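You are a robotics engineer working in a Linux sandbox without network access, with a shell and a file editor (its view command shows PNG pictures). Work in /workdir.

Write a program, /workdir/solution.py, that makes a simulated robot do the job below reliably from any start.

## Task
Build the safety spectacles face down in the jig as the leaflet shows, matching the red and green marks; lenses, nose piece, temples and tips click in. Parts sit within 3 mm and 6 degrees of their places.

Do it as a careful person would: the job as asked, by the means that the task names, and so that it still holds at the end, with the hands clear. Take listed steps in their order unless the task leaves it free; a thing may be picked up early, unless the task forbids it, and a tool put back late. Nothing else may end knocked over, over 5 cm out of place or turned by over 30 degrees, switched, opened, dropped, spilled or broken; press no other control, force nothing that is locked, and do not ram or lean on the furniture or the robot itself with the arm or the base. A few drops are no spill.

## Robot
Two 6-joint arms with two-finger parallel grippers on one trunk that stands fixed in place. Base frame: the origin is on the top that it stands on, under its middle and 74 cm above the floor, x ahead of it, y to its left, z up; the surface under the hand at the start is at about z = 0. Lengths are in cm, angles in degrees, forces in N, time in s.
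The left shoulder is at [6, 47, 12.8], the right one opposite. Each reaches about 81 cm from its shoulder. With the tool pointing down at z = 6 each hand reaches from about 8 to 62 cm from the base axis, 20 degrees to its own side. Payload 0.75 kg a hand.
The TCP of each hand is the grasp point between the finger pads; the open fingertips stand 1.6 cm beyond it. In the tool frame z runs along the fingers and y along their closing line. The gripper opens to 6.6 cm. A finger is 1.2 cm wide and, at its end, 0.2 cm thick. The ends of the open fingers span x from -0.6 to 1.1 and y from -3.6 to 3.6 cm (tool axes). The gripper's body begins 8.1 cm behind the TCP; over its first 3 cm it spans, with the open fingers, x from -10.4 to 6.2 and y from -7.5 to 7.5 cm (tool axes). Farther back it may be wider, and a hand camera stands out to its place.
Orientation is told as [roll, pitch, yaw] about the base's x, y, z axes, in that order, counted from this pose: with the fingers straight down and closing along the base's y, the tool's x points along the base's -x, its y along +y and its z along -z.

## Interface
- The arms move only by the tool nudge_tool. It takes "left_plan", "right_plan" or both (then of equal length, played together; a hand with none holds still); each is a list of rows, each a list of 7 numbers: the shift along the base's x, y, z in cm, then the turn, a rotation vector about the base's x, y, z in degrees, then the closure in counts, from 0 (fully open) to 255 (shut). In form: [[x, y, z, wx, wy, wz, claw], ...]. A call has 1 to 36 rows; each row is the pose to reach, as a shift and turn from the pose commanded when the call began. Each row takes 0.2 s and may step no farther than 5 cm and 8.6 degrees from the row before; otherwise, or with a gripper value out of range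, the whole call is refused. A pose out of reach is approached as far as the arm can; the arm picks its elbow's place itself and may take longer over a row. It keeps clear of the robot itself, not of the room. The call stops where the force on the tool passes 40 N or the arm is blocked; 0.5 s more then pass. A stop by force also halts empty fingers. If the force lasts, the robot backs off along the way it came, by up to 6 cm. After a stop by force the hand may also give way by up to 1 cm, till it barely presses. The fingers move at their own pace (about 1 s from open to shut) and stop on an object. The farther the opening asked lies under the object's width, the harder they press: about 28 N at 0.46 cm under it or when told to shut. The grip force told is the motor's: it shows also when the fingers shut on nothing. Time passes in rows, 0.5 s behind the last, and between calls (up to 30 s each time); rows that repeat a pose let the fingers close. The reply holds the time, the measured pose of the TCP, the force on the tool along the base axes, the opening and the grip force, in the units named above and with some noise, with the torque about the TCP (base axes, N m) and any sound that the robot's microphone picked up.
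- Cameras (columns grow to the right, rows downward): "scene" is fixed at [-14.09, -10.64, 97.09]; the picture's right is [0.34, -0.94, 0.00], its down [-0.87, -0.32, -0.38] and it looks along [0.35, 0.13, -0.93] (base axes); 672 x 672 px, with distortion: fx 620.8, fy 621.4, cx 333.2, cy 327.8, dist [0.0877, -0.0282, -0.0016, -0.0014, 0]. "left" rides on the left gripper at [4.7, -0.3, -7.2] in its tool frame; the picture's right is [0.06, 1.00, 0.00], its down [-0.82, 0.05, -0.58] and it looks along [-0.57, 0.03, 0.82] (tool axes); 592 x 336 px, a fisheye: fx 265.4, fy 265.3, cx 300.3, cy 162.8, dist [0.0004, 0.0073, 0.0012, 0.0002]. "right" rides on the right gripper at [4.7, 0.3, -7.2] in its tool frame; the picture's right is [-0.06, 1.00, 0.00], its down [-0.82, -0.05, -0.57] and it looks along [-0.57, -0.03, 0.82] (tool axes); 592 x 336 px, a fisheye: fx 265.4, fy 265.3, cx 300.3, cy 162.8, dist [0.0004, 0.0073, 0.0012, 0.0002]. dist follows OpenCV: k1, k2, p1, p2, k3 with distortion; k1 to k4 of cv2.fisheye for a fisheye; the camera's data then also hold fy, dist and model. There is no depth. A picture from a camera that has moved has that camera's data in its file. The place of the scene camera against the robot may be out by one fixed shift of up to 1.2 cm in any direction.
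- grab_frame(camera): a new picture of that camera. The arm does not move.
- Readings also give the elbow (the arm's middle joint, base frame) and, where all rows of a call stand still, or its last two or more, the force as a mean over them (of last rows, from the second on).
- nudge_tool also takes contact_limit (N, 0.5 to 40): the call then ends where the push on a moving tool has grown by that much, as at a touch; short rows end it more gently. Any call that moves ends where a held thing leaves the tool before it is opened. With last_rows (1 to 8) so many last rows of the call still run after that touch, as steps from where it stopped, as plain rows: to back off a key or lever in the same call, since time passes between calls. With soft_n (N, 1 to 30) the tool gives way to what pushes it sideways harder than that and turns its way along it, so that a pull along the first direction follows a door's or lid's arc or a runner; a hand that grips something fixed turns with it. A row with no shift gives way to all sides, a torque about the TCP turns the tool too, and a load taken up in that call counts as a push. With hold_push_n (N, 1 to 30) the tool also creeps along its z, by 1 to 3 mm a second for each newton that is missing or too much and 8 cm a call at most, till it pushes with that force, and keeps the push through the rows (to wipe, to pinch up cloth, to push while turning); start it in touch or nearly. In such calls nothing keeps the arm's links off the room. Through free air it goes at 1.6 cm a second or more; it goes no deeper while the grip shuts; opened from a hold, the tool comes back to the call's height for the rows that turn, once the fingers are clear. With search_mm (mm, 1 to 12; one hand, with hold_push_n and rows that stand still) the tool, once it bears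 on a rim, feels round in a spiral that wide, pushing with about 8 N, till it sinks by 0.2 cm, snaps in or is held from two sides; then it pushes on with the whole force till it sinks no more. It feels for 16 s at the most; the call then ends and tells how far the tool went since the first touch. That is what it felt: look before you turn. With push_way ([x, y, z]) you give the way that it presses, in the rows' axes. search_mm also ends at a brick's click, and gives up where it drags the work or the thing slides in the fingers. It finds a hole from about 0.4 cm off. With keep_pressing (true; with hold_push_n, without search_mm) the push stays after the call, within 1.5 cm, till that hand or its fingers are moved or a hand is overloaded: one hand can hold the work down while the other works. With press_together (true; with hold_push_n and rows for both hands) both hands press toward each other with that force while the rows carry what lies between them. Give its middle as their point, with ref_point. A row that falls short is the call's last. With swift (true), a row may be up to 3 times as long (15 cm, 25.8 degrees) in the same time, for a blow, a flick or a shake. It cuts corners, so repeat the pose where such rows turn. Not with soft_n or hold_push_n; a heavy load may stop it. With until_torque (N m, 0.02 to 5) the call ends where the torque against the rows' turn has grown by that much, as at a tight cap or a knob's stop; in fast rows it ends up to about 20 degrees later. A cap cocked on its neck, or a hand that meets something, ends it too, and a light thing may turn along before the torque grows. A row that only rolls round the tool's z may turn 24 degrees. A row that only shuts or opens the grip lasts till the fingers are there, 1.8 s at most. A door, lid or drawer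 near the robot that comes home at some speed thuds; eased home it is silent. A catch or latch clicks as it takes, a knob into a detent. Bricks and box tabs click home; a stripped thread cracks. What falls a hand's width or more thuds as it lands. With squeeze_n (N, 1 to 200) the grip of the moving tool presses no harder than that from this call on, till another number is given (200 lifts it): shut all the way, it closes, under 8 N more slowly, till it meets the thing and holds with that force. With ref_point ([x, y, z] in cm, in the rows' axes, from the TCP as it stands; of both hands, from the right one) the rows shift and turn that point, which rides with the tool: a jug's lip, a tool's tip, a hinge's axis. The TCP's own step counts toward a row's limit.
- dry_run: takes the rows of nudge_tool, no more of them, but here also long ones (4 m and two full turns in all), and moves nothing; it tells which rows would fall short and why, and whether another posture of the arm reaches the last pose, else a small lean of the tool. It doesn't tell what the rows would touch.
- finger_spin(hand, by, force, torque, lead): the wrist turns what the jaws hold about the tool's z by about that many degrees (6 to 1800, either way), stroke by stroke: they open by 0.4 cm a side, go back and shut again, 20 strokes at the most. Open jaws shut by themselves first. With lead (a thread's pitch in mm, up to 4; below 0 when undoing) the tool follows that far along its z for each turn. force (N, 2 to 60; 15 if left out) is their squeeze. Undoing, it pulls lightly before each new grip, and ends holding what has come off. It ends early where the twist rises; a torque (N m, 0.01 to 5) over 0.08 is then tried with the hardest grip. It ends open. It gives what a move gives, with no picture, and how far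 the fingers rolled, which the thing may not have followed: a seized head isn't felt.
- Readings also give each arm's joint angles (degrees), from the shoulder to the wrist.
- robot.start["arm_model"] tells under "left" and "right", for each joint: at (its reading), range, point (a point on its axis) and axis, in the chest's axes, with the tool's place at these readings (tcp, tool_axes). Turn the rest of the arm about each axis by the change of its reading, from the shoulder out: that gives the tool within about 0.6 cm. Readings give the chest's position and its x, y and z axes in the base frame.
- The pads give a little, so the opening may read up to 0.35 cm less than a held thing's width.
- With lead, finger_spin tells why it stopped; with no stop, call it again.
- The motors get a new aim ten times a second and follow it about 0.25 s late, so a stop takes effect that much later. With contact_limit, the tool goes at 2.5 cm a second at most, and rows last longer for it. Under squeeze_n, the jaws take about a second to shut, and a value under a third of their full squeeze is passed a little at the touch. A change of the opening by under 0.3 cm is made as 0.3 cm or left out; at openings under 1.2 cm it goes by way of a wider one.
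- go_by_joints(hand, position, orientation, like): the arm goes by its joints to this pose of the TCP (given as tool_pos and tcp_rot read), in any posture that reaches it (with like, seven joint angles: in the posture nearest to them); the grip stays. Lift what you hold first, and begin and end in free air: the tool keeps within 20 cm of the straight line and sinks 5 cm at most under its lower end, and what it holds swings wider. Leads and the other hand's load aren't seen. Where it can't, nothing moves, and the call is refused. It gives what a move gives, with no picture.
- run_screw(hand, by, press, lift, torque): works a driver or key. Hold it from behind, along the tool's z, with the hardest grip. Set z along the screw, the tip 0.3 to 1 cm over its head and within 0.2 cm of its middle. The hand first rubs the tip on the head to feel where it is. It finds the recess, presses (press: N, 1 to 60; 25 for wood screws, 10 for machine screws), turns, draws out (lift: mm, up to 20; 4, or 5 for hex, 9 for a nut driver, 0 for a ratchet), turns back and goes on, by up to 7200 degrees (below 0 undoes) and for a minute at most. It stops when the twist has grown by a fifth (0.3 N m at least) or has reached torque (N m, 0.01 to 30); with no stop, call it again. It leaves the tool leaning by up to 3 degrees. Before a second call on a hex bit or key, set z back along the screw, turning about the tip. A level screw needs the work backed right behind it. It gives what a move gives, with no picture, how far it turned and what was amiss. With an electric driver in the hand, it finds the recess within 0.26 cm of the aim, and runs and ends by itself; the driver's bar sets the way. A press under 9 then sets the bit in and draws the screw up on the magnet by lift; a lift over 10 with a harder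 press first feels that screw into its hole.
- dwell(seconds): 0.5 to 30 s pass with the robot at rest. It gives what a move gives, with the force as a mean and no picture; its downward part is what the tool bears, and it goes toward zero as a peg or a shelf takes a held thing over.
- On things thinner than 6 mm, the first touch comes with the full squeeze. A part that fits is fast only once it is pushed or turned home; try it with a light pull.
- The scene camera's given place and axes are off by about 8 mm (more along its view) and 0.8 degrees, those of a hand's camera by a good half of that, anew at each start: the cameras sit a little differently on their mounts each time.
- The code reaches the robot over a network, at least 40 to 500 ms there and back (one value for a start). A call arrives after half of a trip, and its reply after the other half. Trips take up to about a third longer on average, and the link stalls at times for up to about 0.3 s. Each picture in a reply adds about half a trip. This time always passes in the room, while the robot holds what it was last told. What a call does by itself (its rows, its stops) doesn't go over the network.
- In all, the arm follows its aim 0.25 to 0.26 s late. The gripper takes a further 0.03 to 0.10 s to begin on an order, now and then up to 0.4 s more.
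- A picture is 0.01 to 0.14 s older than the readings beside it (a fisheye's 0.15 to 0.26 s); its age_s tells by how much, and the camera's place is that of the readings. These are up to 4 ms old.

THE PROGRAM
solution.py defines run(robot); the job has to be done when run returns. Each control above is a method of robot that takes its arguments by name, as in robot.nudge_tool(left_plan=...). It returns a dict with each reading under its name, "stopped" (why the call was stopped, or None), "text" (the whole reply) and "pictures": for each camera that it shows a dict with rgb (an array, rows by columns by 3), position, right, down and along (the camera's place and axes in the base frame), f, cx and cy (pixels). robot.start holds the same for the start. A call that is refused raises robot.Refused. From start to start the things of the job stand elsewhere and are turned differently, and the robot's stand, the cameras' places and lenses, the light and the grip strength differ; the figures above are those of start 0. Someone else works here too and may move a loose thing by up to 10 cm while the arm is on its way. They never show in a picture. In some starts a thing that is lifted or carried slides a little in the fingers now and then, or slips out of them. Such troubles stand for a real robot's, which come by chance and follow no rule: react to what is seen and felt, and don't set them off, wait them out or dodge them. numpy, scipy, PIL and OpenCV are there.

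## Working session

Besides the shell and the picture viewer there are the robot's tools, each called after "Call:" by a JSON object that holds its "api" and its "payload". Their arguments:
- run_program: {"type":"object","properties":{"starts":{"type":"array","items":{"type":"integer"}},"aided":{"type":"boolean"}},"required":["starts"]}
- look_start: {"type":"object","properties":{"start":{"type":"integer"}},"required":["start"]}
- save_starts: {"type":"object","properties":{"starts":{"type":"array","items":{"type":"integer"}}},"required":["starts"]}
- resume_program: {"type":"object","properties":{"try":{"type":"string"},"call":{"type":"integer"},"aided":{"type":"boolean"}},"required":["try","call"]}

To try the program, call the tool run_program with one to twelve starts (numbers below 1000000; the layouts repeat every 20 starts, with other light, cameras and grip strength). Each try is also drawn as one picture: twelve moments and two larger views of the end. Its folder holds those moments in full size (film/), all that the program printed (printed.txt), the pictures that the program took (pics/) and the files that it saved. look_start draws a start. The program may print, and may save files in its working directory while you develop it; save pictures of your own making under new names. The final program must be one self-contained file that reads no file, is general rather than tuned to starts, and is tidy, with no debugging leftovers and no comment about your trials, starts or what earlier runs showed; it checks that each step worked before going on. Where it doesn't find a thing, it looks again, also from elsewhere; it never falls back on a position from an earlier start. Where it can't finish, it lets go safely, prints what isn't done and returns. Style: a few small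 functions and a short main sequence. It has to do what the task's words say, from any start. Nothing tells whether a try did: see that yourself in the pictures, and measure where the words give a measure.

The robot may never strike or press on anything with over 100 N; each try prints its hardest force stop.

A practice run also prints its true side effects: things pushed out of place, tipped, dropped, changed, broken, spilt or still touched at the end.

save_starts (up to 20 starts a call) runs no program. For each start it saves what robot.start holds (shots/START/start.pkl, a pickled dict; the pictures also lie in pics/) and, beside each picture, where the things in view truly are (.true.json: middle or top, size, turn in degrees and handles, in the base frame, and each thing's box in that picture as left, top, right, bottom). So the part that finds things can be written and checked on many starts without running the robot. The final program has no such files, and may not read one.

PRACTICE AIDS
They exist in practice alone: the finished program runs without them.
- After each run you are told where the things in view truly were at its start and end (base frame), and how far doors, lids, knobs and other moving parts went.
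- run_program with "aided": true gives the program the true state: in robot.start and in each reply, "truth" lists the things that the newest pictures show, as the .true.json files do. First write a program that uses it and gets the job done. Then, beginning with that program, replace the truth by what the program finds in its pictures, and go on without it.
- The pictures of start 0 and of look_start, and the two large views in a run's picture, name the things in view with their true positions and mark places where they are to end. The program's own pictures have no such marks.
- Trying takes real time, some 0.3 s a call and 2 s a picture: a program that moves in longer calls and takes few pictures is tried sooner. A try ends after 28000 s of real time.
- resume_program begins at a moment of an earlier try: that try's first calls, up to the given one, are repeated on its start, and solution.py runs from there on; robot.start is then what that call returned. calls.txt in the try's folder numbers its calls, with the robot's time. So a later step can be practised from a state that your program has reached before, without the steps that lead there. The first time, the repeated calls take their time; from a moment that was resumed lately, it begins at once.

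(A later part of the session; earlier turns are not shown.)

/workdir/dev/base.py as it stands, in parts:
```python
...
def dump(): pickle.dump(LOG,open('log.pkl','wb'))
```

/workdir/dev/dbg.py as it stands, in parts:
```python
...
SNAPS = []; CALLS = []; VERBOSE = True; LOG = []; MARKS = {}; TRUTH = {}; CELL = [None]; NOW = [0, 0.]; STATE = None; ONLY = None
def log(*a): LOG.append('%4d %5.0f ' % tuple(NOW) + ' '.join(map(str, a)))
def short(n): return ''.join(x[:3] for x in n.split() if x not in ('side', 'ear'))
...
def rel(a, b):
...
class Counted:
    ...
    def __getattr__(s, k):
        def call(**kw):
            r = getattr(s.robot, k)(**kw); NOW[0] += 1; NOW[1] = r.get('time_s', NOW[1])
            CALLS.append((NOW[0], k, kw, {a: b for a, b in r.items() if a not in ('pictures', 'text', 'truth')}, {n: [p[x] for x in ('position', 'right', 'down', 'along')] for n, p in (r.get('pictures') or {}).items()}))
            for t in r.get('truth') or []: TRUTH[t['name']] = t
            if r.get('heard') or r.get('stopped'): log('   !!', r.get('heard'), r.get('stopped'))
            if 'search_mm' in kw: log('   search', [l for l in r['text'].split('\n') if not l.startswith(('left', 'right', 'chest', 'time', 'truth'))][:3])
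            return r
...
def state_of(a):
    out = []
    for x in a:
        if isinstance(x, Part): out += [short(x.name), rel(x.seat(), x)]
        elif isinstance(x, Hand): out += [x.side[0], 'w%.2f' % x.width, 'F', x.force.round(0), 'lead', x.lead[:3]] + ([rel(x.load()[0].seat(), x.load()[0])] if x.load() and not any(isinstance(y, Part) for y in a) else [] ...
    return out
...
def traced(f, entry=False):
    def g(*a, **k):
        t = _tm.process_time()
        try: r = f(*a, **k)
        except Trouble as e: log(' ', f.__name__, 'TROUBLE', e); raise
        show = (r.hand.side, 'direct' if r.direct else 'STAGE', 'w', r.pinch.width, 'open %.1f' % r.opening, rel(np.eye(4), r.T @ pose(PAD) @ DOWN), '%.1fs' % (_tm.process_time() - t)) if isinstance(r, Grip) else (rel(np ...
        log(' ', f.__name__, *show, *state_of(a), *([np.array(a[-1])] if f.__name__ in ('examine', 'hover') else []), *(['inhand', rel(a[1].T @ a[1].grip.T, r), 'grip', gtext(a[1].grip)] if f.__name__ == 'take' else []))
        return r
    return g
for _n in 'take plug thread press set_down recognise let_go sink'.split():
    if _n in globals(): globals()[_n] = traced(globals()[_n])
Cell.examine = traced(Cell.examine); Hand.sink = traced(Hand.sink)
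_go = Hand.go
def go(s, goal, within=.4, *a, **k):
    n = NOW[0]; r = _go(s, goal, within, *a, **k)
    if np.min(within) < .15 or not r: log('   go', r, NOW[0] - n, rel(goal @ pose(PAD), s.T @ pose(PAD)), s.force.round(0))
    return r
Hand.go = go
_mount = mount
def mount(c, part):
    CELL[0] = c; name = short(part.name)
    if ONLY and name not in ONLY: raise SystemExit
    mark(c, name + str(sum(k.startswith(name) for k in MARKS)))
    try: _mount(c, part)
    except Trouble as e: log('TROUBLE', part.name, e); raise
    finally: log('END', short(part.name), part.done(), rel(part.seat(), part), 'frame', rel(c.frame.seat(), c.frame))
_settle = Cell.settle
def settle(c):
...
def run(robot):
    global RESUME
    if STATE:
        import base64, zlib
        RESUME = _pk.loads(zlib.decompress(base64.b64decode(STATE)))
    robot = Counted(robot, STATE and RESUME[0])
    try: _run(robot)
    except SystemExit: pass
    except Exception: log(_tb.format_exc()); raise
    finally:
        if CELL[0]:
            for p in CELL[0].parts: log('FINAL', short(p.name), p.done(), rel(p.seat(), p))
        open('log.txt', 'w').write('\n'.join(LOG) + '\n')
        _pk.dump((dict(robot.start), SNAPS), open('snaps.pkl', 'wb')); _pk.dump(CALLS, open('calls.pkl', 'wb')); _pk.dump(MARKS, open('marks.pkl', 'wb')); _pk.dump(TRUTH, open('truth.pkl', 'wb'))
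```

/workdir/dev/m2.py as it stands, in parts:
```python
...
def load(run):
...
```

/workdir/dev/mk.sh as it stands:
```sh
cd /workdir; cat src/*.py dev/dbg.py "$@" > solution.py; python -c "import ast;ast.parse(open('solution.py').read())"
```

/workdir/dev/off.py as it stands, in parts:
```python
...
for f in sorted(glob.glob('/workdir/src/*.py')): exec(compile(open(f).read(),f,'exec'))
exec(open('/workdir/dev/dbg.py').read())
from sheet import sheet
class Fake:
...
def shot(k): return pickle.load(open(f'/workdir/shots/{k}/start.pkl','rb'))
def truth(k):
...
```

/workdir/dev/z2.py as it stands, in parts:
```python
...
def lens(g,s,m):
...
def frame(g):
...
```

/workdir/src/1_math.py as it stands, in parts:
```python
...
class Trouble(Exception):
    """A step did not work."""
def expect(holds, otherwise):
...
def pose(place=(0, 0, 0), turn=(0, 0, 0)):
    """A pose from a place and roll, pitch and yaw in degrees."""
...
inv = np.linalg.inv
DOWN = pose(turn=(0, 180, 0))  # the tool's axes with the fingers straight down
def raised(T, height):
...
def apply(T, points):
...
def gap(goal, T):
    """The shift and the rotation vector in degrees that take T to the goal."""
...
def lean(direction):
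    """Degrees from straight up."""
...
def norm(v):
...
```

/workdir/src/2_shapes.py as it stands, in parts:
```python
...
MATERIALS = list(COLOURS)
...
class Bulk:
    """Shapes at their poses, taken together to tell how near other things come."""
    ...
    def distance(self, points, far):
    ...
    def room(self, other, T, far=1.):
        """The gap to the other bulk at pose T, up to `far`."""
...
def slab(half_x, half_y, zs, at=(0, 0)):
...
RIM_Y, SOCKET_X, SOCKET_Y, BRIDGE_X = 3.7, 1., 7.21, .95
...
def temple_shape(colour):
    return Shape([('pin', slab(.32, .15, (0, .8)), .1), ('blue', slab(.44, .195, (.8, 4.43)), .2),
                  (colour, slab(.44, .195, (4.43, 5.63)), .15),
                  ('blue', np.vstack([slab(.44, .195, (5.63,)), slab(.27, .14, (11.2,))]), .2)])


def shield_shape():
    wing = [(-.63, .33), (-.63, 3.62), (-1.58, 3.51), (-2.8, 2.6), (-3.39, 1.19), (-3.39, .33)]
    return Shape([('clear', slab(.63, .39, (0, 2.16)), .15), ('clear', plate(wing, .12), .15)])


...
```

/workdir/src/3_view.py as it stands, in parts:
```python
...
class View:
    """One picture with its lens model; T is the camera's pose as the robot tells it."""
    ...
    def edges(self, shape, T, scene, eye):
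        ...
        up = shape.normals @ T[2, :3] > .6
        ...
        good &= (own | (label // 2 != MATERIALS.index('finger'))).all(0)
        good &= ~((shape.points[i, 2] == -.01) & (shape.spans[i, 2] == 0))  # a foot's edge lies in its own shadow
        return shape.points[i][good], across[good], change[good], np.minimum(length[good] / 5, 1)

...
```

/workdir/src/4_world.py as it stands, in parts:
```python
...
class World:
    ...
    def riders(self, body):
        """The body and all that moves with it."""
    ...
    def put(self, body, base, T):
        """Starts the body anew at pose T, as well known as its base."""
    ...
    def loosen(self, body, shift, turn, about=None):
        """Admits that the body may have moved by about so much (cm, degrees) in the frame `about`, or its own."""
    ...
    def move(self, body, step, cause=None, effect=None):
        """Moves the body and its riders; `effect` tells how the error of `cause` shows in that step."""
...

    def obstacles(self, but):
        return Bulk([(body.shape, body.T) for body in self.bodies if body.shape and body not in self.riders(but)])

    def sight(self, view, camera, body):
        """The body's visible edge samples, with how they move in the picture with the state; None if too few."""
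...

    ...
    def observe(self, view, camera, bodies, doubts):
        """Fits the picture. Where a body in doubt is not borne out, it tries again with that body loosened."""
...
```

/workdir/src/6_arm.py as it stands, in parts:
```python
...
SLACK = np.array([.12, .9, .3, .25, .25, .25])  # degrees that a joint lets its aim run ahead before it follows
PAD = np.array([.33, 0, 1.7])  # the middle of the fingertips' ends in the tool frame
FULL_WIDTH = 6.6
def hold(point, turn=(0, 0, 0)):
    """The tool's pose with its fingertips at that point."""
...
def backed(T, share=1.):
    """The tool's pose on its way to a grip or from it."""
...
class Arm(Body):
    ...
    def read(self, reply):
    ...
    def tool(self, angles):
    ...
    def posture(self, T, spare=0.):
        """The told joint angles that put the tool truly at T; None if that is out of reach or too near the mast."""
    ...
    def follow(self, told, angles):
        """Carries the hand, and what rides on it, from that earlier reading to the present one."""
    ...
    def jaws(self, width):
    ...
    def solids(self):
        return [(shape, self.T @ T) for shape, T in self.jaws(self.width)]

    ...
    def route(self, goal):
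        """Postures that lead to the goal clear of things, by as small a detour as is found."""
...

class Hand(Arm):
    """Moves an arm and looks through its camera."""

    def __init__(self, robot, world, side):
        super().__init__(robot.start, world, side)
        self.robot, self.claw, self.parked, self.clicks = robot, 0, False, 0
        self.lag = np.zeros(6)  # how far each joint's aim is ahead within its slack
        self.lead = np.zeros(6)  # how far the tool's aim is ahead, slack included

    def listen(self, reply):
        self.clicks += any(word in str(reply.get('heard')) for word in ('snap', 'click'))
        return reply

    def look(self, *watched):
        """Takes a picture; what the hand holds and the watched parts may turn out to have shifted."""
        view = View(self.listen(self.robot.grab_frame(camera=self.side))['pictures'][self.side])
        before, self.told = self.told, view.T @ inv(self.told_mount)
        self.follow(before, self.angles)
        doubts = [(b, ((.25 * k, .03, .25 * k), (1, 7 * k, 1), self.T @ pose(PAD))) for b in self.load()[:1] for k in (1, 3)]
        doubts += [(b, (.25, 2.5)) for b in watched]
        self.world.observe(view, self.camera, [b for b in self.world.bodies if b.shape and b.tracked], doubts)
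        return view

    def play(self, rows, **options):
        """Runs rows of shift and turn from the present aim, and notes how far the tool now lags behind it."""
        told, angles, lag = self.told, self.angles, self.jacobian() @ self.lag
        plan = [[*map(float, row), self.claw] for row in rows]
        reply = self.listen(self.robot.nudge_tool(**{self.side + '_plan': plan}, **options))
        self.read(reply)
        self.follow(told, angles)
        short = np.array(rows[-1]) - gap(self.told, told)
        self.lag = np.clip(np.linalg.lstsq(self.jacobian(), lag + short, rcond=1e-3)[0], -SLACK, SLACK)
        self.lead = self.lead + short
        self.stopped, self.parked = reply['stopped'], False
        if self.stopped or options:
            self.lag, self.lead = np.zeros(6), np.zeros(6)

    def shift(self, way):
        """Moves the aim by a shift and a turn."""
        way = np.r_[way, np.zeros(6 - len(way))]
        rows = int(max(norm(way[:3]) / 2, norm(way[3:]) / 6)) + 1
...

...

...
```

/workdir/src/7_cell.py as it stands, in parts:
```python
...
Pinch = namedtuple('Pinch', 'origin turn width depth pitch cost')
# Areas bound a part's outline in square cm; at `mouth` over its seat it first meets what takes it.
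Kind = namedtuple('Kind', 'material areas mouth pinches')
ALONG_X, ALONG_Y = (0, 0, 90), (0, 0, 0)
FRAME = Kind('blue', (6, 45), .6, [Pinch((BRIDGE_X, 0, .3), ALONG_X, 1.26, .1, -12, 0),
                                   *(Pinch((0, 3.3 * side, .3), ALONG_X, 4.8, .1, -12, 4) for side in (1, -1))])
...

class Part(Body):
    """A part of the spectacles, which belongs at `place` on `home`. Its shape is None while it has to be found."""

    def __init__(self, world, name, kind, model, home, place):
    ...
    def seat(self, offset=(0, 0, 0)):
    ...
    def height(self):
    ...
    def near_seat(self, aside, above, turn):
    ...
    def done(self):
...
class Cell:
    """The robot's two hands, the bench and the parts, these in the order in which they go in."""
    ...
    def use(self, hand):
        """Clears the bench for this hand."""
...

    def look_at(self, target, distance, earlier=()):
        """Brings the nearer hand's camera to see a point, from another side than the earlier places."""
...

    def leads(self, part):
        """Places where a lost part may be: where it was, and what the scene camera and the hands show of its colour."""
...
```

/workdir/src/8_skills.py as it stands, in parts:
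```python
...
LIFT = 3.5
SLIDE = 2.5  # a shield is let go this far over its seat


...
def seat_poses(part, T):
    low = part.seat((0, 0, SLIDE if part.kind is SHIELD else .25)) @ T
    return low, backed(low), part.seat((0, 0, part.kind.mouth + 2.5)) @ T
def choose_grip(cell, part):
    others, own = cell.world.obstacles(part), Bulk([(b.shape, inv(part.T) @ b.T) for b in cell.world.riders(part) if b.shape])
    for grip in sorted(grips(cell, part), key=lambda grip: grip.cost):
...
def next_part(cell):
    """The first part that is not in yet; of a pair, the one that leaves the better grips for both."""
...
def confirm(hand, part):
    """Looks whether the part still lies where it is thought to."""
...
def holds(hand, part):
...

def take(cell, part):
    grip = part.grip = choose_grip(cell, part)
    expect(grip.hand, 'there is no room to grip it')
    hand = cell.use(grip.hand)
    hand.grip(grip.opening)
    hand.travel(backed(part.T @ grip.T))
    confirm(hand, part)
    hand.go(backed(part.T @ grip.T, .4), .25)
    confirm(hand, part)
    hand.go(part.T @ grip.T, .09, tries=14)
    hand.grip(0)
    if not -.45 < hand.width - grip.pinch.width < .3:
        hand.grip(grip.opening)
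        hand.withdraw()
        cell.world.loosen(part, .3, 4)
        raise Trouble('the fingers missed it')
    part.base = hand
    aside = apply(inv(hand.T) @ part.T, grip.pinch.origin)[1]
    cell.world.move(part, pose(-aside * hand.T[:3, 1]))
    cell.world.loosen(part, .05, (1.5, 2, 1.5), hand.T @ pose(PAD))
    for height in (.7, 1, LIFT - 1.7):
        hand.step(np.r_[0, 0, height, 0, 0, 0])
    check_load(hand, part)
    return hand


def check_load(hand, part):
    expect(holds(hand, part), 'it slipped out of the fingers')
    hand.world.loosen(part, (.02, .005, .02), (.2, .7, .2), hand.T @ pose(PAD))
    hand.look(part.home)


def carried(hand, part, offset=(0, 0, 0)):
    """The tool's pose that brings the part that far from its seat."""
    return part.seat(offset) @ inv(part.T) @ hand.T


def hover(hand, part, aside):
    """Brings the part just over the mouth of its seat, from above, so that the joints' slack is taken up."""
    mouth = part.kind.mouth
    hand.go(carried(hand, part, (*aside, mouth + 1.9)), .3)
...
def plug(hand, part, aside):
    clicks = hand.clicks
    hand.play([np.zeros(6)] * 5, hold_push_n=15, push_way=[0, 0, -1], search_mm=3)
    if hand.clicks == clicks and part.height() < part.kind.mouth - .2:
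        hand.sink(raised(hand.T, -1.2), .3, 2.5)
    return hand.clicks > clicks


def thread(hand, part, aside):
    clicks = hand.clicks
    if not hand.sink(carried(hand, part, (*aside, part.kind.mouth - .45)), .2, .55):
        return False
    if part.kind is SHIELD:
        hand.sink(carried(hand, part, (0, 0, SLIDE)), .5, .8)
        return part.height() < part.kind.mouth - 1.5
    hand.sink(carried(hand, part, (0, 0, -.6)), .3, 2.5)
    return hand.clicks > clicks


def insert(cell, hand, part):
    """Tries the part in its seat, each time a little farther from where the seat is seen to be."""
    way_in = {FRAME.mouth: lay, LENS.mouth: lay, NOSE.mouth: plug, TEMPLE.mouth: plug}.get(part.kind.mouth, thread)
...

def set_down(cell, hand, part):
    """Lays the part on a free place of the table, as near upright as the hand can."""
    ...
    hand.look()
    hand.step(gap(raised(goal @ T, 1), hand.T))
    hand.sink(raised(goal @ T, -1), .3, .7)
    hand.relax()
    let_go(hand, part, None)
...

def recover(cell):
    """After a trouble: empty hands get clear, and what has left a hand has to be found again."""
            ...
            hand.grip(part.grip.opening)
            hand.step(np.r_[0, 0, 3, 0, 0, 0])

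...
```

```bash
cd /workdir && cp -r src dev/src_v1 && python - <<'EOF'
import re
def sub(f, a, b):
    s=open(f).read(); assert s.count(a)==1, (f, a, s.count(a)); open(f,'w').write(s.replace(a,b))
def between(f, a, b, new):
    s=open(f).read(); i=s.index(a); j=s.index(b,i) if b else len(s); open(f,'w').write(s[:i]+new+s[j:])
# shapes
sub('src/2_shapes.py', """slab(.27, .14, (11.2,))]), .2)])""", """slab(.27, .14, (11.2,))]), .2),
                  ('finger', slab(.29, .16, (11.08, 11.22)), 0)])  # its end may shine or not""")
sub('src/2_shapes.py', "wing = [(-.63, .33), (-.63, 3.62), (-1.58, 3.51), (-2.8, 2.6), (-3.39, 1.19), (-3.39, .33)]", "wing = [(-.63, 0), (-.63, 3.62), (-1.58, 3.51), (-2.8, 2.6), (-3.39, 1.19), (-3.39, 0)]")
# view
sub('src/3_view.py', """        good &= ~((shape""", """        good &= (shape.edge_materials[i] != MATERIALS.index('clear')) | (depth.max(0) < 50)  # the room's looks are unknown
        good &= ~((shape""")
# world
between('src/4_world.py', "    def obstacles(self, but):", "    def sight(", '''    def obstacles(self, *but):
        apart = [rider for body in but for rider in self.riders(body)]
        return Bulk([solid for body in self.bodies if body not in apart for solid in body.solids()])

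''')
# arm
sub('src/6_arm.py', "return [(shape, self.T @ T) for shape, T in self.jaws(self.width)]", "return [(shape, self.T @ T) for shape, T in self.jaws(self.width)] + [(self.gripper, self.T)]")
between('src/6_arm.py', "class Hand(Arm):", None, '''class Hand(Arm):
    """Moves an arm and looks through its camera."""

    def __init__(self, robot, world, side):
        super().__init__(robot.start, world, side)
        self.robot, self.claw, self.parked, self.clicks = robot, 0, False, 0
        self.lag = np.zeros(6)  # how far each joint's aim is ahead within its slack
        self.lead = np.zeros(3)  # how far the aim has run ahead since the tool last stood free

    def listen(self, reply):
        self.clicks += any(word in str(reply.get('heard')) for word in ('snap', 'click'))
        return reply

    def look(self, *watched):
        """Takes a picture; what a hand holds and the watched parts may turn out to have shifted."""
        view = View(self.listen(self.robot.grab_frame(camera=self.side))['pictures'][self.side])
        before, self.told = self.told, view.T @ inv(self.told_mount)
        self.follow(before, self.angles)
        bodies = [body for body in self.world.bodies if body.shape and body.tracked]
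        doubts = [(body, ((.25 * k, .03, .25 * k), (1, 7 * k, 1), body.base.T @ pose(PAD)))
                  for body in bodies if isinstance(body.base, Hand) for k in (1, 3)]
        self.world.observe(view, self.camera, bodies, doubts + [(body, (.25, 2.5)) for body in watched])
        return view

    def play(self, rows):
        """Runs rows of shift and turn from the present aim, and notes how far the tool now lags behind it."""
        told, angles, lag = self.told, self.angles, self.jacobian() @ self.lag
        plan = [[*map(float, row), self.claw] for row in rows]
        reply = self.listen(self.robot.nudge_tool(**{self.side + '_plan': plan}))
        self.read(reply)
        self.follow(told, angles)
        short = np.array(rows[-1]) - gap(self.told, told)
        self.lag = np.clip(np.linalg.lstsq(self.jacobian(), lag + short, rcond=1e-3)[0], -SLACK, SLACK)
        self.lead = self.lead + short[:3]
        self.stopped, self.parked = reply['stopped'], False
        if self.stopped:
            self.lag, self.lead = np.zeros(6), np.zeros(3)

    def shift(self, way):
        """Moves the aim by a shift and a turn."""
        way = np.r_[way, np.zeros(6 - len(way))]
        rows = int(max(norm(way[:3]) / 2, norm(way[3:]) / 6)) + 1
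        self.play([way * k / rows for k in range(1, min(rows, 36) + 1)])

    def grip(self, width):
        """Opens or shuts the fingers to that width."""
        self.claw = int(np.clip(255 * (1 - width / FULL_WIDTH), 0, 255))
        self.play([np.zeros(6)] * 4)

    def step(self, goal):
        """Moves towards a pose, taking up the slack of the joints that have to turn back."""
        jacobian, way = self.jacobian(), gap(goal, self.T)
        turns = np.linalg.lstsq(jacobian, way, rcond=1e-3)[0]
        wanted = SLACK * np.clip(turns / (.08 + .05 * SLACK), -1, 1)
        self.shift(way + jacobian @ np.where((wanted - self.lag) * turns > 0, wanted - self.lag, 0))

    def go(self, goal, within=.4, tries=10):
        """Brings the tool straight to a pose, till the fingertips lie within that of their place along each axis."""
        self.lead = np.zeros(3)
        for _ in range(tries):
            if abs(apply(goal, PAD) - apply(self.T, PAD)).max() < within and norm(gap(goal, self.T)[3:]) < 1 + 3 * within:
                return True
            self.step(goal)
            if self.stopped or self.force[2] > 11 or norm(self.force) > 20:
                self.relax()
                break
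        return False

    def sink(self, body, goal, pace, push, care=0):
        """Lowers the tool without turning it and steers the body that rides on it to the goal's place.

        With care it goes slower while it is off to a side. It ends at a click, or once it pushes that much harder.
        """
        clicks, limit, lead = self.clicks, max(self.force[2], 1) + push, self.lead[2]
        while (way := goal[:3, 3] - body.T[:3, 3])[2] < -.03 and self.clicks == clicks:
            off = norm(way[:2]) + 1e-9
            self.shift([*way[:2] * np.clip(.04 / off, .5, 1), -np.clip(-way[2] - care * off, .05, pace)])
            if self.stopped or self.force[2] > limit or lead - self.lead[2] > 3 + push / 10:
                break

    def relax(self):
        """Takes back what the aim has run ahead, so that the tool presses no more."""
        self.shift(-self.lead)

    def lift(self, height):
        start = self.T
        for up in np.linspace(.7, height, int(height / 1.2) + 1):
            self.step(raised(start, up))

    def withdraw(self):
        start = self.T
        for share in (.2, .5, 1):
            self.step(backed(start, share))

    def travel(self, goal, within=.6):
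        """Takes the tool to a pose by a clear way."""
        poses = [self.tool(q) for q in self.route(goal)]
        for k in range(0, len(poses) - 1, 24):
            self.play([gap(T, poses[k]) for T in poses[k + 1:k + 25]])
            expect(not self.stopped, f'the {self.side} hand was stopped: {self.stopped}')
        self.go(goal, within, tries=4)
''')
# cell
f='src/7_cell.py'
between(f, "# Areas bound", "ALONG_X, ALONG_Y", '''# Areas bound a part's outline in square cm. At `mouth` over its seat it first meets what takes it. If it has `play`,
# it is let go at `low` over its seat or where it comes to rest; if not, it is pushed till it clicks.
Kind = namedtuple('Kind', 'material areas mouth low play pinches')
''')
between(f, "FRAME = Kind(", "\n\nclass Part(", '''FRAME = Kind('blue', (6, 45), .6, 0, .2, [
    Pinch((BRIDGE_X, 0, .3), ALONG_X, 1.26, .1, -12, 0), *(Pinch((0, 3.3 * s, .3), ALONG_X, 4.8, .1, -12, 4) for s in (1, -1))])
LENS = Kind('amber', (5, 26), .25, 0, .12, [Pinch((0, 0, .3), ALONG_X, 3.89, .05, -15, 0)])
NOSE = Kind('grey', (1.5, 9), .52, 0, 0, [
    Pinch((.15, 0, .5), ALONG_Y, 1.52, .2, -10, 0), Pinch((.1, 0, .19), (90, 0, 0), 1.42, .35, 0, 2),
    *(Pinch((.2, .22 * s, .22), (45 * s, 0, 0), 1.72, .3, 0, 2) for s in (1, -1))])
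TEMPLE = Kind('blue', (1, 11), .82, 0, 0, [
    Pinch((0, 0, 3.6), ALONG_Y, .39, .6, -35, 0), Pinch((0, 0, 3.4), ALONG_X, .88, .35, -40, 1),
    Pinch((0, 0, 4.8), ALONG_X, .88, .35, -40, 3)])
SHIELD = Kind('clear', (1.5, 14), 10.45, 2.9, .3, [
    Pinch((-1.38, 0, .85), ALONG_X, 4.02, .35, -40, 0), Pinch((0, 0, 1.2), ALONG_Y, .78, .4, -35, 4)])
TIP = Kind('orange', (1, 8), 1.66, 0, 0, [
    Pinch((0, 0, 1.2), ALONG_X, 1.01, .35, -50, 0), Pinch((0, 0, 1.2), ALONG_Y, .61, .5, -50, 4)])
''')
between(f, "    def look_at(", "    def leads(", '''    def face(self, hand, target, distance, tilt, earlier):
        """Brings the hand's camera to see a point, across the lines of sight from the earlier places; False if it cannot."""
        eye, lines = (inv(hand.T) @ hand.camera.T)[:3, 3], [(place - target) / norm(place - target) for place in earlier]
        obstacles, bulk, choices = self.world.obstacles(hand), hand.bulk(FULL_WIDTH), []
        for yaw, pitch, far in product(range(0, 360, 20), range(-45, 16, 15), (distance, distance + 4)):
            T = pose(target, (0, pitch, yaw)) @ DOWN @ pose(-eye - far * np.array([-.37, 0, .93]))
            angles, sight = hand.posture(T, .5), (apply(T, eye) - target) / far
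            if angles is not None and all(norm(sight - line) > .5 for line in lines) and (room := obstacles.room(bulk, T, 3)) > 1.8:
                hidden = 1.5 - obstacles.distance(target + np.linspace(2.5, far, 30)[:, None] * sight, 1.5)
                alike = sum((sight[:2] @ line[:2]) ** 2 for line in lines)
                choices.append((norm(angles - hand.angles) / 2 + abs(pitch - tilt) / 30 + far / 5 + hidden + 8 * alike - room, T))
        if choices:
            if hand.width < FULL_WIDTH - .5:
                hand.grip(FULL_WIDTH)
            hand.travel(min(choices, key=lambda choice: choice[0])[1], 1.2)
        return bool(choices)

    def look_at(self, target, distance, earlier=()):
        """The view of a point by the nearer hand, if it gets there."""
        hand = self.use(min(self.hands, key=lambda h: norm(h.shoulder - target) + 6 * h.parked))
        return [(hand.look(), hand.camera)] if self.face(hand, target, distance, 0, earlier) else []

    def helpers(self, hand, target):
        """The other hand, if it can watch this one's work from the side."""
        return [other for other in self.hands if other is not hand and self.face(other, target, 17, -30, [hand.camera.T[:3, 3]])]

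''')
# skills
f='src/8_skills.py'
sub(f, "SLIDE = 2.5  # a shield is let go this far over its seat\n", "ASIDE = [(0, 0), (0, 0), (0, .06), (0, -.06), (.06, 0), (-.06, 0), (0, .12), (0, -.12)]  # from the seat, try by try\n")
sub(f, "low = part.seat((0, 0, SLIDE if part.kind is SHIELD else .25)) @ T", "low = part.seat((0, 0, max(.25, part.kind.low - .4))) @ T")
sub(f, "others, own = cell.world.obstacles(part), ", "others, own = cell.world.obstacles(part, *cell.hands), ")
between(f, "def take(cell, part):", "def set_down(", '''def take(cell, part):
    grip = part.grip = choose_grip(cell, part)
    expect(grip.hand, 'there is no room to grip it')
    hand = cell.use(grip.hand)
    hand.grip(grip.opening)
    hand.travel(backed(part.T @ grip.T))
    confirm(hand, part)
    hand.go(backed(part.T @ grip.T, .4), .25)
    confirm(hand, part)
    hand.go(part.T @ grip.T, .09, tries=14)
    hand.grip(0)
    if not -.45 < hand.width - grip.pinch.width < .3:
        hand.grip(grip.opening)
        hand.withdraw()
        cell.world.loosen(part, .3, 4)
        raise Trouble('the fingers missed it')
    part.base = hand
    aside = apply(inv(hand.T) @ part.T, grip.pinch.origin)[1]
    cell.world.move(part, pose(-aside * hand.T[:3, 1]))
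    cell.world.loosen(part, (.08, .04, .08), (1.5, 2, 1.5), hand.T @ pose(PAD))
    hand.lift(LIFT)
    check_load(cell, part)
    return hand


def check_load(cell, part, helpers=()):
    hand = part.base
    expect(holds(hand, part), 'it slipped out of the fingers')
    cell.world.loosen(part, (.02, .005, .02), (.2, .7, .2), hand.T @ pose(PAD))
    for onlooker in (hand, *helpers):
        onlooker.look(*[cell.frame] * (cell.frame.base is cell.bench))


def carried(part, offset):
    """The tool's pose that brings the part that far from its seat."""
    return part.seat(offset) @ inv(part.T) @ part.base.T


def hover(cell, part, aside, helpers):
    """Brings the part just over the mouth of its seat, from above, so that the joints' slack is taken up."""
    hand, mouth = part.base, part.kind.mouth
    hand.go(carried(part, (*aside, mouth + 2.4)), .3)
    check_load(cell, part, helpers)
    hand.step(carried(part, (*aside, mouth + 1.9)))
    hand.sink(part, part.seat((*aside, mouth + 1)), .25, 10)
    check_load(cell, part, helpers)
    hand.sink(part, part.seat((*aside, mouth + .25)), .2, 10, care=8)
    hand.lead = np.zeros(3)


def enter(cell, part, aside, helpers):
    """Lowers the part from over the mouth; True if it clicks in, or can be let go."""
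    hand, kind, clicks = part.base, part.kind, part.base.clicks
    hand.sink(part, part.seat((*aside, kind.mouth - .4)), .15, 4.5)
    if hand.clicks == clicks and part.height() < kind.mouth - .17:
        hand.sink(part, part.seat((*aside, kind.low - .5)), .25 + kind.low / 10, 4 if kind.play else 28)
    hand.relax()
    cell.world.loosen(cell.frame, (.04, .04, .01), (.1, .1, .3))
    if hand.clicks == clicks and kind.play:
        check_load(cell, part, helpers)
    return hand.clicks > clicks or part.near_seat(kind.play, kind.low + .35, 6)


def insert(cell, part):
    """Tries the part in its seat, each time a little farther from where that is seen to be; returns who watches."""
    hand, mouth = part.base, part.kind.mouth
    cell.use(hand).travel(carried(part, (0, 0, mouth + 2.6)))
    helpers = cell.helpers(hand, part.seat((0, 0, mouth + .5))[:3, 3])
    for aside in ASIDE:
        hover(cell, part, aside, helpers)
        if enter(cell, part, aside, helpers):
            return helpers
        hand.lift(mouth + 2.4 - part.height())
        cell.world.loosen(part, (.05, .01, .05), (.5, 2, .5), hand.T @ pose(PAD))
    raise Trouble('it does not go in')


def let_go(hand, part, base):
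    part.base = base
    hand.grip(part.grip.opening)
    hand.withdraw()


def press(hand, lens):
    """Pushes a lens home with the shut fingertips."""
    touch = hold((0, 0, .44), (0, 0, np.degrees(np.arctan2(*-hand.T[1::-1, 0]))))
    hand.grip(0)
    hand.go(raised(lens.seat() @ touch, 2), .3)
    hand.step(raised(lens.seat() @ touch, 1.4))
    hand.sink(hand, raised(lens.seat() @ touch, .4), .25, 10)
    hand.lead = np.zeros(3)
    hand.sink(hand, raised(lens.seat() @ touch, -.8), .3, 28)
    hand.relax()
    hand.lift(3)


''')
sub(f, """    hand.step(gap(raised(goal @ T, 1), hand.T))
    hand.sink(raised(goal @ T, -1), .3, .7)
""", """    hand.step(raised(goal @ T, 1.5))
    hand.sink(hand, raised(goal @ T, .6), .3, 10)
    hand.lead = np.zeros(3)
    hand.sink(hand, raised(goal @ T, -1), .2, 4.5)
""")
between(f, "    clicks = hand.clicks\n    insert(", "def recover(", '''    clicks = hand.clicks
    helpers = insert(cell, part)
    let_go(hand, part, part.home)
    if part.kind is not FRAME:
        cell.world.put(part, part.home, part.seat())
    cell.world.loosen(part, *((.02, .3) if hand.clicks > clicks else (.08, 1.5)))
    cell.world.loosen(cell.frame, (.04, .04, .02), .3)
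    for onlooker in (hand, *helpers):
        onlooker.look(cell.frame, *[part] * (hand.clicks == clicks))
    if part.kind is LENS and hand.clicks == clicks and part.near_seat(.3, .4, 8):
        press(hand, part)
        if hand.clicks > clicks:
            cell.world.put(part, part.home, part.seat())
        cell.world.loosen(part, *((.02, .3) if hand.clicks > clicks else (.2, 3)))
        hand.look(cell.frame)
    part.clicked = hand.clicks > clicks
    expect(part.done(), 'it is not in its seat')


''')
sub(f, "hand.step(np.r_[0, 0, 3, 0, 0, 0])", "hand.lift(3)")
# dbg
f='dev/dbg.py'
sub(f, "'take plug thread press set_down recognise let_go sink'", "'take hover enter press set_down recognise let_go'")
sub(f, "Cell.examine = traced(Cell.examine); Hand.sink = traced(Hand.sink)", '''Cell.examine = traced(Cell.examine)
_face = Cell.face
def face(c, hand, target, *a):
    r = _face(c, hand, target, *a); s = hand.camera.T[:3, 3] - target
    log('  face', hand.side[0], r, 'far %.0f az %.0f el %.0f' % (norm(s), np.degrees(np.arctan2(s[1], s[0])), 90 - lean(s))); return r
Cell.face = face
TRACE = []
_sink = Hand.sink
def sink(s, body, goal, *a, **k):
    n = NOW[0]; _sink(s, body, goal, *a, **k); TRACE.append((n, NOW[0], goal, body.T.copy(), a, k))
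    log('    sink', NOW[0] - n, 'off', body.T[:3, 3] - goal[:3, 3], 'F', s.force.round(0), 'lead', s.lead)
Hand.sink = sink''')
sub(f, "if f.__name__ in ('examine', 'hover') else []", "if f.__name__ in ('examine',) else []")
sub(f, "        elif isinstance(x, Hand): out += [x.side[0], 'w%.2f' % x.width, 'F', x.force.round(0), 'lead', x.lead[:3]]", "        elif isinstance(x, Hand): out += [x.side[0], 'w%.2f' % x.width]")
sub(f, "_pk.dump(MARKS, open('marks.pkl', 'wb'));", "_pk.dump(MARKS, open('marks.pkl', 'wb')); _pk.dump(TRACE, open('trace.pkl', 'wb'));")
EOF
cat > dev/g2.py <<'EOF'
exec(open('/workdir/dev/off.py').read())
import time
def fake_travel(h, T, *a):
    h.route(T); q=h.posture(T); h.world.move(h, T@inv(h.T)); h.angles=q
Hand.travel=fake_travel
Hand.grip=lambda h,w: setattr(h,'width',w)
for k in map(int,sys.argv[1:]):
    c=Cell(Fake(shot(k))); c.settle(); TR=truth(k); print('%2d'%k,c.bench.T[:2,3].round(),end=' ')
    while p:=next_part(c):
        if p.kind is LENS: p.shape=p.model
        if p.kind is NOSE: p.T=pose((30,-38,0),(0,0,0))@pose((.9,0,.66),(0,-12.8,0)); p.shape=p.model
        g=choose_grip(c,p)
        if g.hand and g.direct:
            h=g.hand; c.use(h); h.parked=False; h.grip(g.pinch.width)
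            c.world.move(p,p.seat((0,0,p.kind.mouth+2.6))@inv(p.T)); c.world.move(h,p.T@g.T@inv(h.T)); h.angles=h.posture(h.T); p.base=h
            tg=p.seat((0,0,p.kind.mouth+.5))[:3,3]; t=time.time()
            try: hs=c.helpers(h,tg)
            except Trouble as e: hs=[]; print('TROUBLE',end=' ')
            f=lambda s:'%.0f/%.0f/%.0f'%(norm(s),np.degrees(np.arctan2(s[1],s[0])),90-lean(s))
            print(short(p.name)[::3]+short(p.name)[-1],h.side[0],f(h.camera.T[:3,3]-tg).split('/')[1],[f(o.camera.T[:3,3]-tg) for o in hs],end='|')
            for o in hs: o.parked=False
        p.shape=p.model; c.world.move(p,p.seat()@inv(p.T)); p.base=p.home; p.clicked=True
    print()
EOF
time python dev/g2.py 0 1 2 4 5 6 12
```

```text
 0 [26.  2.] fa l 85 []|rln l 95 []|gln l 95 []|npe r 177 ['21/80/23']|rtm l 93 ['21/-140/23']|Traceback (most recent call last):
  File "/workdir/dev/g2.py", line 14, in <module>
    h=g.hand; c.use(h); h.parked=False; h.grip(g.pinch.width)
              ~~~~~^^^
  File "/workdir/src/7_cell.py", line 116, in use
    self.park(other)
    ~~~~~~~~~^^^^^^^
  File "/workdir/src/7_cell.py", line 109, in park
    hand.travel(hold((27, 44 * side, 24), (0, 0, -20 * side)), 2)
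    ~~~~~~~~~~~^^^^^^^^^^^^^^^^^^^^^^^^^^^^^^^^^^^^^^^^^^^^^^^^^^
  File "/workdir/dev/g2.py", line 4, in fake_travel
    h.route(T); q=h.posture(T); h.world.move(h, T@inv(h.T)); h.angles=q
    ~~~~~~~^^^
  File "/workdir/src/6_arm.py", line 148, in route
    raise Trouble(f'no clear way for the {self.side} hand')
Trouble: no clear way for the left hand

real	0m12.105s
user	0m15.035s
sys	0m0.180s
```

```bash
cd /workdir && python - <<'EOF'
s=open('dev/g2.py').read()
s=s.replace("            for o in hs: o.parked=False\n","            for o in hs: o.parked=False\n            p.base=None; T=backed(p.seat((0,0,max(0,p.kind.low-.4)))@g.T); c.world.move(h,T@inv(h.T)); h.angles=h.posture(h.T); h.width=g.opening\n")
open('dev/g2.py','w').write(s)
EOF
time python dev/g2.py 0 1 2 4 5 6 12
```

```text
 0 [26.  2.] fa l 85 []|rln l 95 []|gln l 95 []|npe r 177 ['21/80/23']|rtm l 93 ['21/-140/23']|gtm r 178 []|gsi r -100 ['21/140/23']|rsi r -100 ['21/160/23']|rtp r -92 ['21/160/23']|gtp r -92 ['21/140/23']|
 1 [31.  7.] fa l 82 []|rln l 91 []|gln l 91 []|rtm l 91 ['21/-140/23']|gtm r 174 []|gsi r -105 ['21/160/23']|rsi l 102 []|rtp r -95 ['21/180/23']|gtp r -95 ['21/160/23']|
 2 [31. -3.] fa l 81 ['21/-160/23']|rln l 90 ['21/-160/23']|gln l 90 ['21/-160/23']|gtm r 176 []|rtm r 176 ['21/80/23']|gsi r -103 ['21/140/23']|rsi r -103 ['21/160/23']|rtp r -93 ['21/160/23']|gtp r -93 ['21/140/23']|
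 4 [26. 12.] fa l 82 []|rln l 92 []|gln l 92 []|gtm r 175 ['21/80/23']|rtm l -178 []|gsi r -104 ['21/160/23']|rsi l 104 []|rtp r -94 ['21/180/23']|gtp l 91 ['21/-140/23']|
 5 [21.  7.] fa l 81 []|rln l 91 []|gln l 91 []|npe r 179 ['21/80/23']|rtm l 91 ['21/-60/23']|gtm l 91 ['21/-140/23']|gsi r -99 ['21/140/23']|rsi r -99 ['17/20/23']|rtp r -91 ['21/180/23']|gtp r -91 ['21/140/38']|
 6 [21. -8.] fa l 88 ['21/-160/23']|rln l 97 []|gln l 97 ['21/-160/23']|npe r -3 ['21/80/23']|gtm r 177 ['21/80/23']|rtm r -3 ['21/100/23']|gsi r -103 ['21/60/23']|rsi r -102 ['21/140/23']|rtp r -92 ['21/140/23']|gtp r -92 ['21/120/38']|
12 [21.  2.] fa l 84 []|rln l 93 []|gln l 93 []|npe r 176 ['21/80/23']|rtm l 92 ['21/-120/23']|gtm r 177 []|gsi r -101 ['21/120/23']|rsi r -101 ['21/160/23']|rtp r -92 ['21/160/23']|gtp r -92 ['21/40/23']|
real	1m25.805s
user	1m52.864s
sys	0m0.832s
```

```bash
cd /workdir && sed -i 's/(distance, distance + 4)):/(distance, distance + 4, distance + 8)):/; s/(room := obstacles.room(bulk, T, 3)) > 1.8/(room := obstacles.room(bulk, T, 2.5)) > 1.8/' src/7_cell.py && sed -i 's/(depth.max(0) < 50)/(depth.max(0) < 70)/' src/3_view.py && (python dev/g2.py 0 1 4 & python dev/g2.py 5 6 12; wait); python dev/g0.py 0
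```

```text
 5 [21.  7.] fa l 81 ['25/-120/23']|rln l 91 ['25/-120/23']|gln l 91 ['25/-120/23']|npe r 179 ['21/80/23']|rtm l 91 ['25/-60/38']|gtm l 91 ['25/-20/38']|gsi r -99 ['21/140/23']|rsi r -99 ['17/20/23']|rtp r -91 ['21/180/23']|gtp r -91 ['17/40/23']|
 6 [21. -8.] fa l 88 ['21/-160/23']|rln l 97 ['25/-140/23']|gln l 97 ['21/-160/23']|npe r -3 ['21/80/23']|gtm r 177 ['21/80/23']|rtm r -3 ['21/100/23']|gsi r -103 ['25/100/23']|rsi r -102 ['21/140/23']|rtp r -92 ['21/120/38']|gtp r -92 ['21/120/38']|
12 [21.  2.] fa l 84 ['25/-120/23']|rln l 93 ['25/-120/23']|gln l 93 ['25/-140/23']|npe r 176 ['21/80/23']|rtm l 92 ['25/-40/38']|gtm r 177 ['25/60/23']|gsi r -101 ['25/120/38']|rsi r -101 ['21/160/23']|rtp r -92 ['21/160/23']|gtp r -92 ['21/120/38']|
 0 [26.  2.] fa l 85 ['25/-140/23']|rln l 95 ['25/-120/23']|gln l 95 ['25/-140/23']|npe r 177 ['21/80/23']|rtm l 93 ['21/-140/23']|gtm r 178 ['25/60/23']|gsi r -100 ['21/140/23']|rsi r -100 ['21/160/23']|rtp r -92 ['21/160/23']|gtp r -92 ['21/140/38']|
 1 [31.  7.] fa l 82 ['25/-140/38']|rln l 91 ['25/-140/23']|gln l 91 ['25/-140/23']|rtm l 91 ['25/-160/38']|gtm r 174 ['25/60/23']|gsi r -105 ['21/160/23']|rsi l 102 ['25/-140/23']|rtp r -95 ['21/180/23']|gtp r -95 ['21/160/23']|
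 4 [26. 12.] fa l 82 ['25/-120/23']|rln l 92 ['25/-120/23']|gln l 92 ['25/-120/23']|gtm r 175 ['25/80/38']|rtm l -178 ['25/-60/23']|gsi r -104 ['21/160/23']|rsi l 104 ['25/-120/23']|rtp r -94 ['21/180/23']|gtp l 91 ['21/-140/23']|
 0 [26.  2.] fa l0 -10/-90 | rln l0 -15/-90 | gln l0 -15/-90 | npe r0 -10/180 | rtm l1 -40/-90 | gtm r0 -35/0 | gsi r0 -40/90 | rsi r0 -40/90 | rtp r0 -50/90 | gtp r0 -50/90 | 
```

```bash
cd /workdir && python - <<'EOF'
import pickle
T=pickle.load(open('runs/023_start0/truth.pkl','rb'))
for k,v in T.items(): print(v)
EOF
```

```text
{'name': 'frame front', 'centre': [26.0, 2.0, 3.6], 'size': [15.6, 4.8, 1.1], 'yaw': -91.0, 'tilt': 0, 'foot_top_z': [3.0, 4.1]}
{'name': 'side shield', 'centre': [24.5, -2.4, 4.0], 'size': [0.8, 4.0, 3.6], 'yaw': -179.0, 'tilt': 90, 'foot_top_z': [3.3, 4.7]}
{'name': 'red-dot lens', 'centre': [26.0, 5.7, 3.5], 'size': [4.9, 3.9, 0.5], 'yaw': -90.0, 'tilt': 0, 'foot_top_z': [3.2, 3.7]}
{'name': 'red-band temple', 'centre': [27.1, 9.2, 8.9], 'size': [0.4, 0.9, 11.2], 'yaw': -91.0, 'tilt': 0, 'foot_top_z': [3.3, 14.5]}
{'name': 'ear tip', 'centre': [27.7, -42.9, 25.5], 'size': [0.7, 3.0, 5.2], 'yaw': -160.0, 'tilt': 56, 'foot_top_z': [23.7, 27.3]}
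{'name': 'green-dot lens', 'centre': [26.0, -1.8, 3.5], 'size': [4.9, 3.9, 0.5], 'yaw': -90.0, 'tilt': 0, 'foot_top_z': [3.2, 3.7]}
{'name': 'green-band temple', 'centre': [26.9, -5.2, 8.9], 'size': [0.4, 0.9, 11.2], 'yaw': -89.0, 'tilt': 0, 'foot_top_z': [3.3, 14.5]}
{'name': 'nose piece', 'centre': [26.0, 2.0, 4.0], 'size': [2.7, 3.0, 2.0], 'yaw': -92.0, 'tilt': 0, 'foot_top_z': [3.1, 5.0]}
{'name': 'steel test ball', 'centre': [44.0, 29.0, 1.2], 'size': [1.6, 1.6, 1.6], 'yaw': -90.0, 'tilt': 0, 'foot_top_z': [0.4, 2.0]}
{'name': 'leaflet', 'centre': [51.0, -10.6, 13.3], 'size': [42.0, 19.3, 26.5], 'yaw': -93.0, 'tilt': 0, 'foot_top_z': [0.0, 26.5]}
```

```bash
cd /workdir && python - <<'EOF'
def sub(f, a, b):
    s=open(f).read(); assert s.count(a)==1, (f, a, s.count(a)); open(f,'w').write(s.replace(a,b))
f='dev/dbg.py'
sub(f, "            for t in r.get('truth') or []: TRUTH[t['name']] = t\n", "            for t in r.get('truth') or []: TRUTH[t['name']] = t\n            if r.get('truth'): SEEN[:] = r['truth']; HIST.append((NOW[0], r['truth']))\n")
sub(f, "def log(*a):", """SEEN = []; HIST = []
def true_of(p):
    key = p.name.split()[-1]; est = apply(p.T, (p.model.wire.min(0) + p.model.wire.max(0)) / 2)
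    c = [t for t in SEEN if key in t['name'] and (key not in ('lens', 'temple') or t['name'].startswith(p.colour))]
    if not c: return None
    t = min(c, key=lambda t: norm(np.array(t['centre']) - est)); return est - t['centre'], t
def terr(p):
    a = true_of(p)
    if a is None: return '(unseen)'
    b = true_of(p.home) if isinstance(p.home, Part) else None
    return '(err %s tilt %s yaw %s z %s)' % (a[0] - (b[0] if b else 0), a[1].get('tilt'), a[1]['yaw'], a[1]['centre'][2])
def log(*a):""")
sub(f, "out += [short(x.name), rel(x.seat(), x)]", "out += [short(x.name), rel(x.seat(), x), terr(x)]")
sub(f, "rel(part.seat(), part), 'frame', rel(c.frame.seat(), c.frame))", "rel(part.seat(), part), terr(part), 'frame', rel(c.frame.seat(), c.frame), terr(c.frame))")
sub(f, "_pk.dump(TRUTH, open('truth.pkl', 'wb'))", "_pk.dump(HIST, open('truth.pkl', 'wb'))")
EOF
sh dev/mk.sh
```

```text
(no output)
```

Call:
{"api": "run_program", "payload": {"starts": [0,2,11], "aided": true}}

```text
start 0: the program ran to its end; ended at 1117 s after 1099 calls; force stops 0; side effects: sp lens green is still touched; picture: runs/029_start0/film.png
truly, at the start (base frame, cm): frame front middle [22.5, 27.0, 3.0], turned -90.0 degrees; side shield middle [22.1, -15.5, 3.2], turned -90.0 degrees; side shield middle [22.1, -20.5, 3.2], turned -90.0 degrees; red-dot lens middle [32.0, 32.0, 2.8], turned -90.0 degrees; red-band temple middle [31.0, -15.5, 6.2], turned -90.0 degrees; ear tip middle [29.9, -25.5, 4.0], turned -90.0 degrees; green-dot lens middle [32.2, 22.0, 2.8], turned -92.0 degrees; green-band temple middle [31.0, -20.5, 6.2], turned -90.0 degrees; ear tip middle [29.9, -30.5, 4.0], turned -90.0 degrees; nose piece middle [30.6, -38.3, 0.8], turned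 94.0 degrees; leaflet middle [51.0, -10.6, 13.3], turned -93.0 degrees; steel test ball middle [44.0, 29.0, 1.2], turned -90.0 degrees
truly, at the end (base frame, cm): frame front middle [25.9, 2.0, 3.6], turned -90.0 degrees; side shield middle [22.1, -15.5, 3.2], turned -90.0 degrees; side shield middle [22.1, -20.5, 3.2], turned -90.0 degrees; red-dot lens middle [25.9, 5.7, 3.5], turned -90.0 degrees; red-band temple middle [31.0, -15.5, 6.2], turned -90.0 degrees; ear tip middle [29.9, -25.5, 4.0], turned -90.0 degrees; green-dot lens middle [26.9, 43.8, 24.4], turned -20.0 degrees; green-band temple middle [31.0, -20.5, 6.2], turned -90.0 degrees; ear tip middle [29.9, -30.5, 4.0], turned -90.0 degrees; nose piece middle [30.6, -38.3, 0.8], turned 94.0 degrees; steel test ball middle [44.0, 29.0, 1.2], turned -90.0 degrees; leaflet middle [51.0, -10.6, 13.3], turned -93.0 degrees
green lens: it does not go in
green lens: it does not go in
green lens: it does not go in
Not done: green lens, nose piece, green temple, red temple, green side shield, red side shield, red side ear tip, green side ear tip

start 2: the program ran to its end; ended at 455 s after 164 calls; force stops 0; side effects: none; picture: runs/029_start2/film.png
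truly, at the start (base frame, cm): frame front middle [28.0, 22.0, 3.0], turned -91.0 degrees; side shield middle [27.1, -20.5, 3.2], turned -90.0 degrees; side shield middle [27.1, -25.5, 3.2], turned -90.0 degrees; red-dot lens middle [37.0, 27.0, 2.8], turned -90.0 degrees; red-band temple middle [36.0, -20.5, 6.2], turned -90.0 degrees; ear tip middle [34.9, -30.5, 4.0], turned -90.0 degrees; green-dot lens middle [37.0, 18.8, 2.6], turned -98.0 degrees; green-band temple middle [36.0, -25.5, 6.2], turned -90.0 degrees; ear tip middle [34.9, -35.5, 4.0], turned -90.0 degrees; nose piece middle [42.7, -44.0, 0.8], turned -57.0 degrees; leaflet middle [52.0, -10.9, 13.3], turned -79.0 degrees
truly, at the end (base frame, cm): frame front middle [29.7, 20.0, 3.0], turned -91.0 degrees; side shield middle [27.1, -20.5, 3.2], turned -90.0 degrees; side shield middle [27.1, -25.5, 3.2], turned -90.0 degrees; red-dot lens middle [37.0, 27.0, 2.8], turned -90.0 degrees; red-band temple middle [36.0, -20.5, 6.2], turned -90.0 degrees; ear tip middle [34.9, -30.5, 4.0], turned -90.0 degrees; green-dot lens middle [37.0, 18.8, 2.6], turned -98.0 degrees; green-band temple middle [36.0, -25.5, 6.2], turned -90.0 degrees; ear tip middle [34.9, -35.5, 4.0], turned -90.0 degrees; nose piece middle [42.7, -44.0, 0.8], turned -57.0 degrees; steel test ball middle [49.0, 24.0, 1.2], turned -90.0 degrees; leaflet middle [52.0, -10.9, 13.3], turned -79.0 degrees
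frame: the left hand was stopped: stopped in row 5 (left hand): the held thing left the tool; the commanded pose is now the measured one
frame: it is nowhere to be seen
frame: it is nowhere to be seen
Not done: frame, red lens, green lens, nose piece, green temple, red temple, green side shield, red side shield, red side ear tip, green side ear tip

start 11: the program ran to its end; ended at 2366 s after 1870 calls; force stops 0; side effects: none; picture: runs/029_start11/film.png
truly, at the start (base frame, cm): frame front middle [22.5, 27.0, 3.0], turned -90.0 degrees; side shield middle [22.1, -15.5, 3.2], turned -90.0 degrees; side shield middle [22.1, -20.5, 3.2], turned -90.0 degrees; red-dot lens middle [32.0, 32.0, 2.8], turned -90.0 degrees; red-band temple middle [31.0, -15.5, 6.2], turned -90.0 degrees; ear tip middle [29.9, -25.5, 4.0], turned -90.0 degrees; green-dot lens middle [32.0, 23.8, 2.6], turned -86.0 degrees; green-band temple middle [31.0, -20.5, 6.2], turned -90.0 degrees; ear tip middle [29.9, -30.5, 4.0], turned -90.0 degrees; nose piece middle [31.2, -37.0, 0.8], turned -32.0 degrees; leaflet middle [55.2, -4.0, 13.3], turned -90.0 degrees; steel test ball middle [44.0, 29.0, 1.2], turned -90.0 degrees
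truly, at the end (base frame, cm): frame front middle [26.0, 2.0, 3.6], turned -91.0 degrees; side shield middle [25.7, 9.2, 5.9], turned -92.0 degrees; side shield middle [25.5, -5.3, 5.9], turned -88.0 degrees; red-dot lens middle [26.0, 5.7, 3.5], turned -91.0 degrees; red-band temple middle [27.1, 9.2, 8.9], turned -91.0 degrees; ear tip middle [26.1, -5.2, 15.4], turned -90.0 degrees; green-dot lens middle [26.0, -1.8, 3.5], turned -90.0 degrees; green-band temple middle [26.9, -5.2, 8.9], turned -88.0 degrees; ear tip middle [26.2, 9.2, 15.4], turned -90.0 degrees; nose piece middle [26.1, 2.0, 4.0], turned -90.0 degrees; steel test ball middle [44.0, 29.0, 1.2], turned -90.0 degrees
green lens: it does not go in
The spectacles are built.
```

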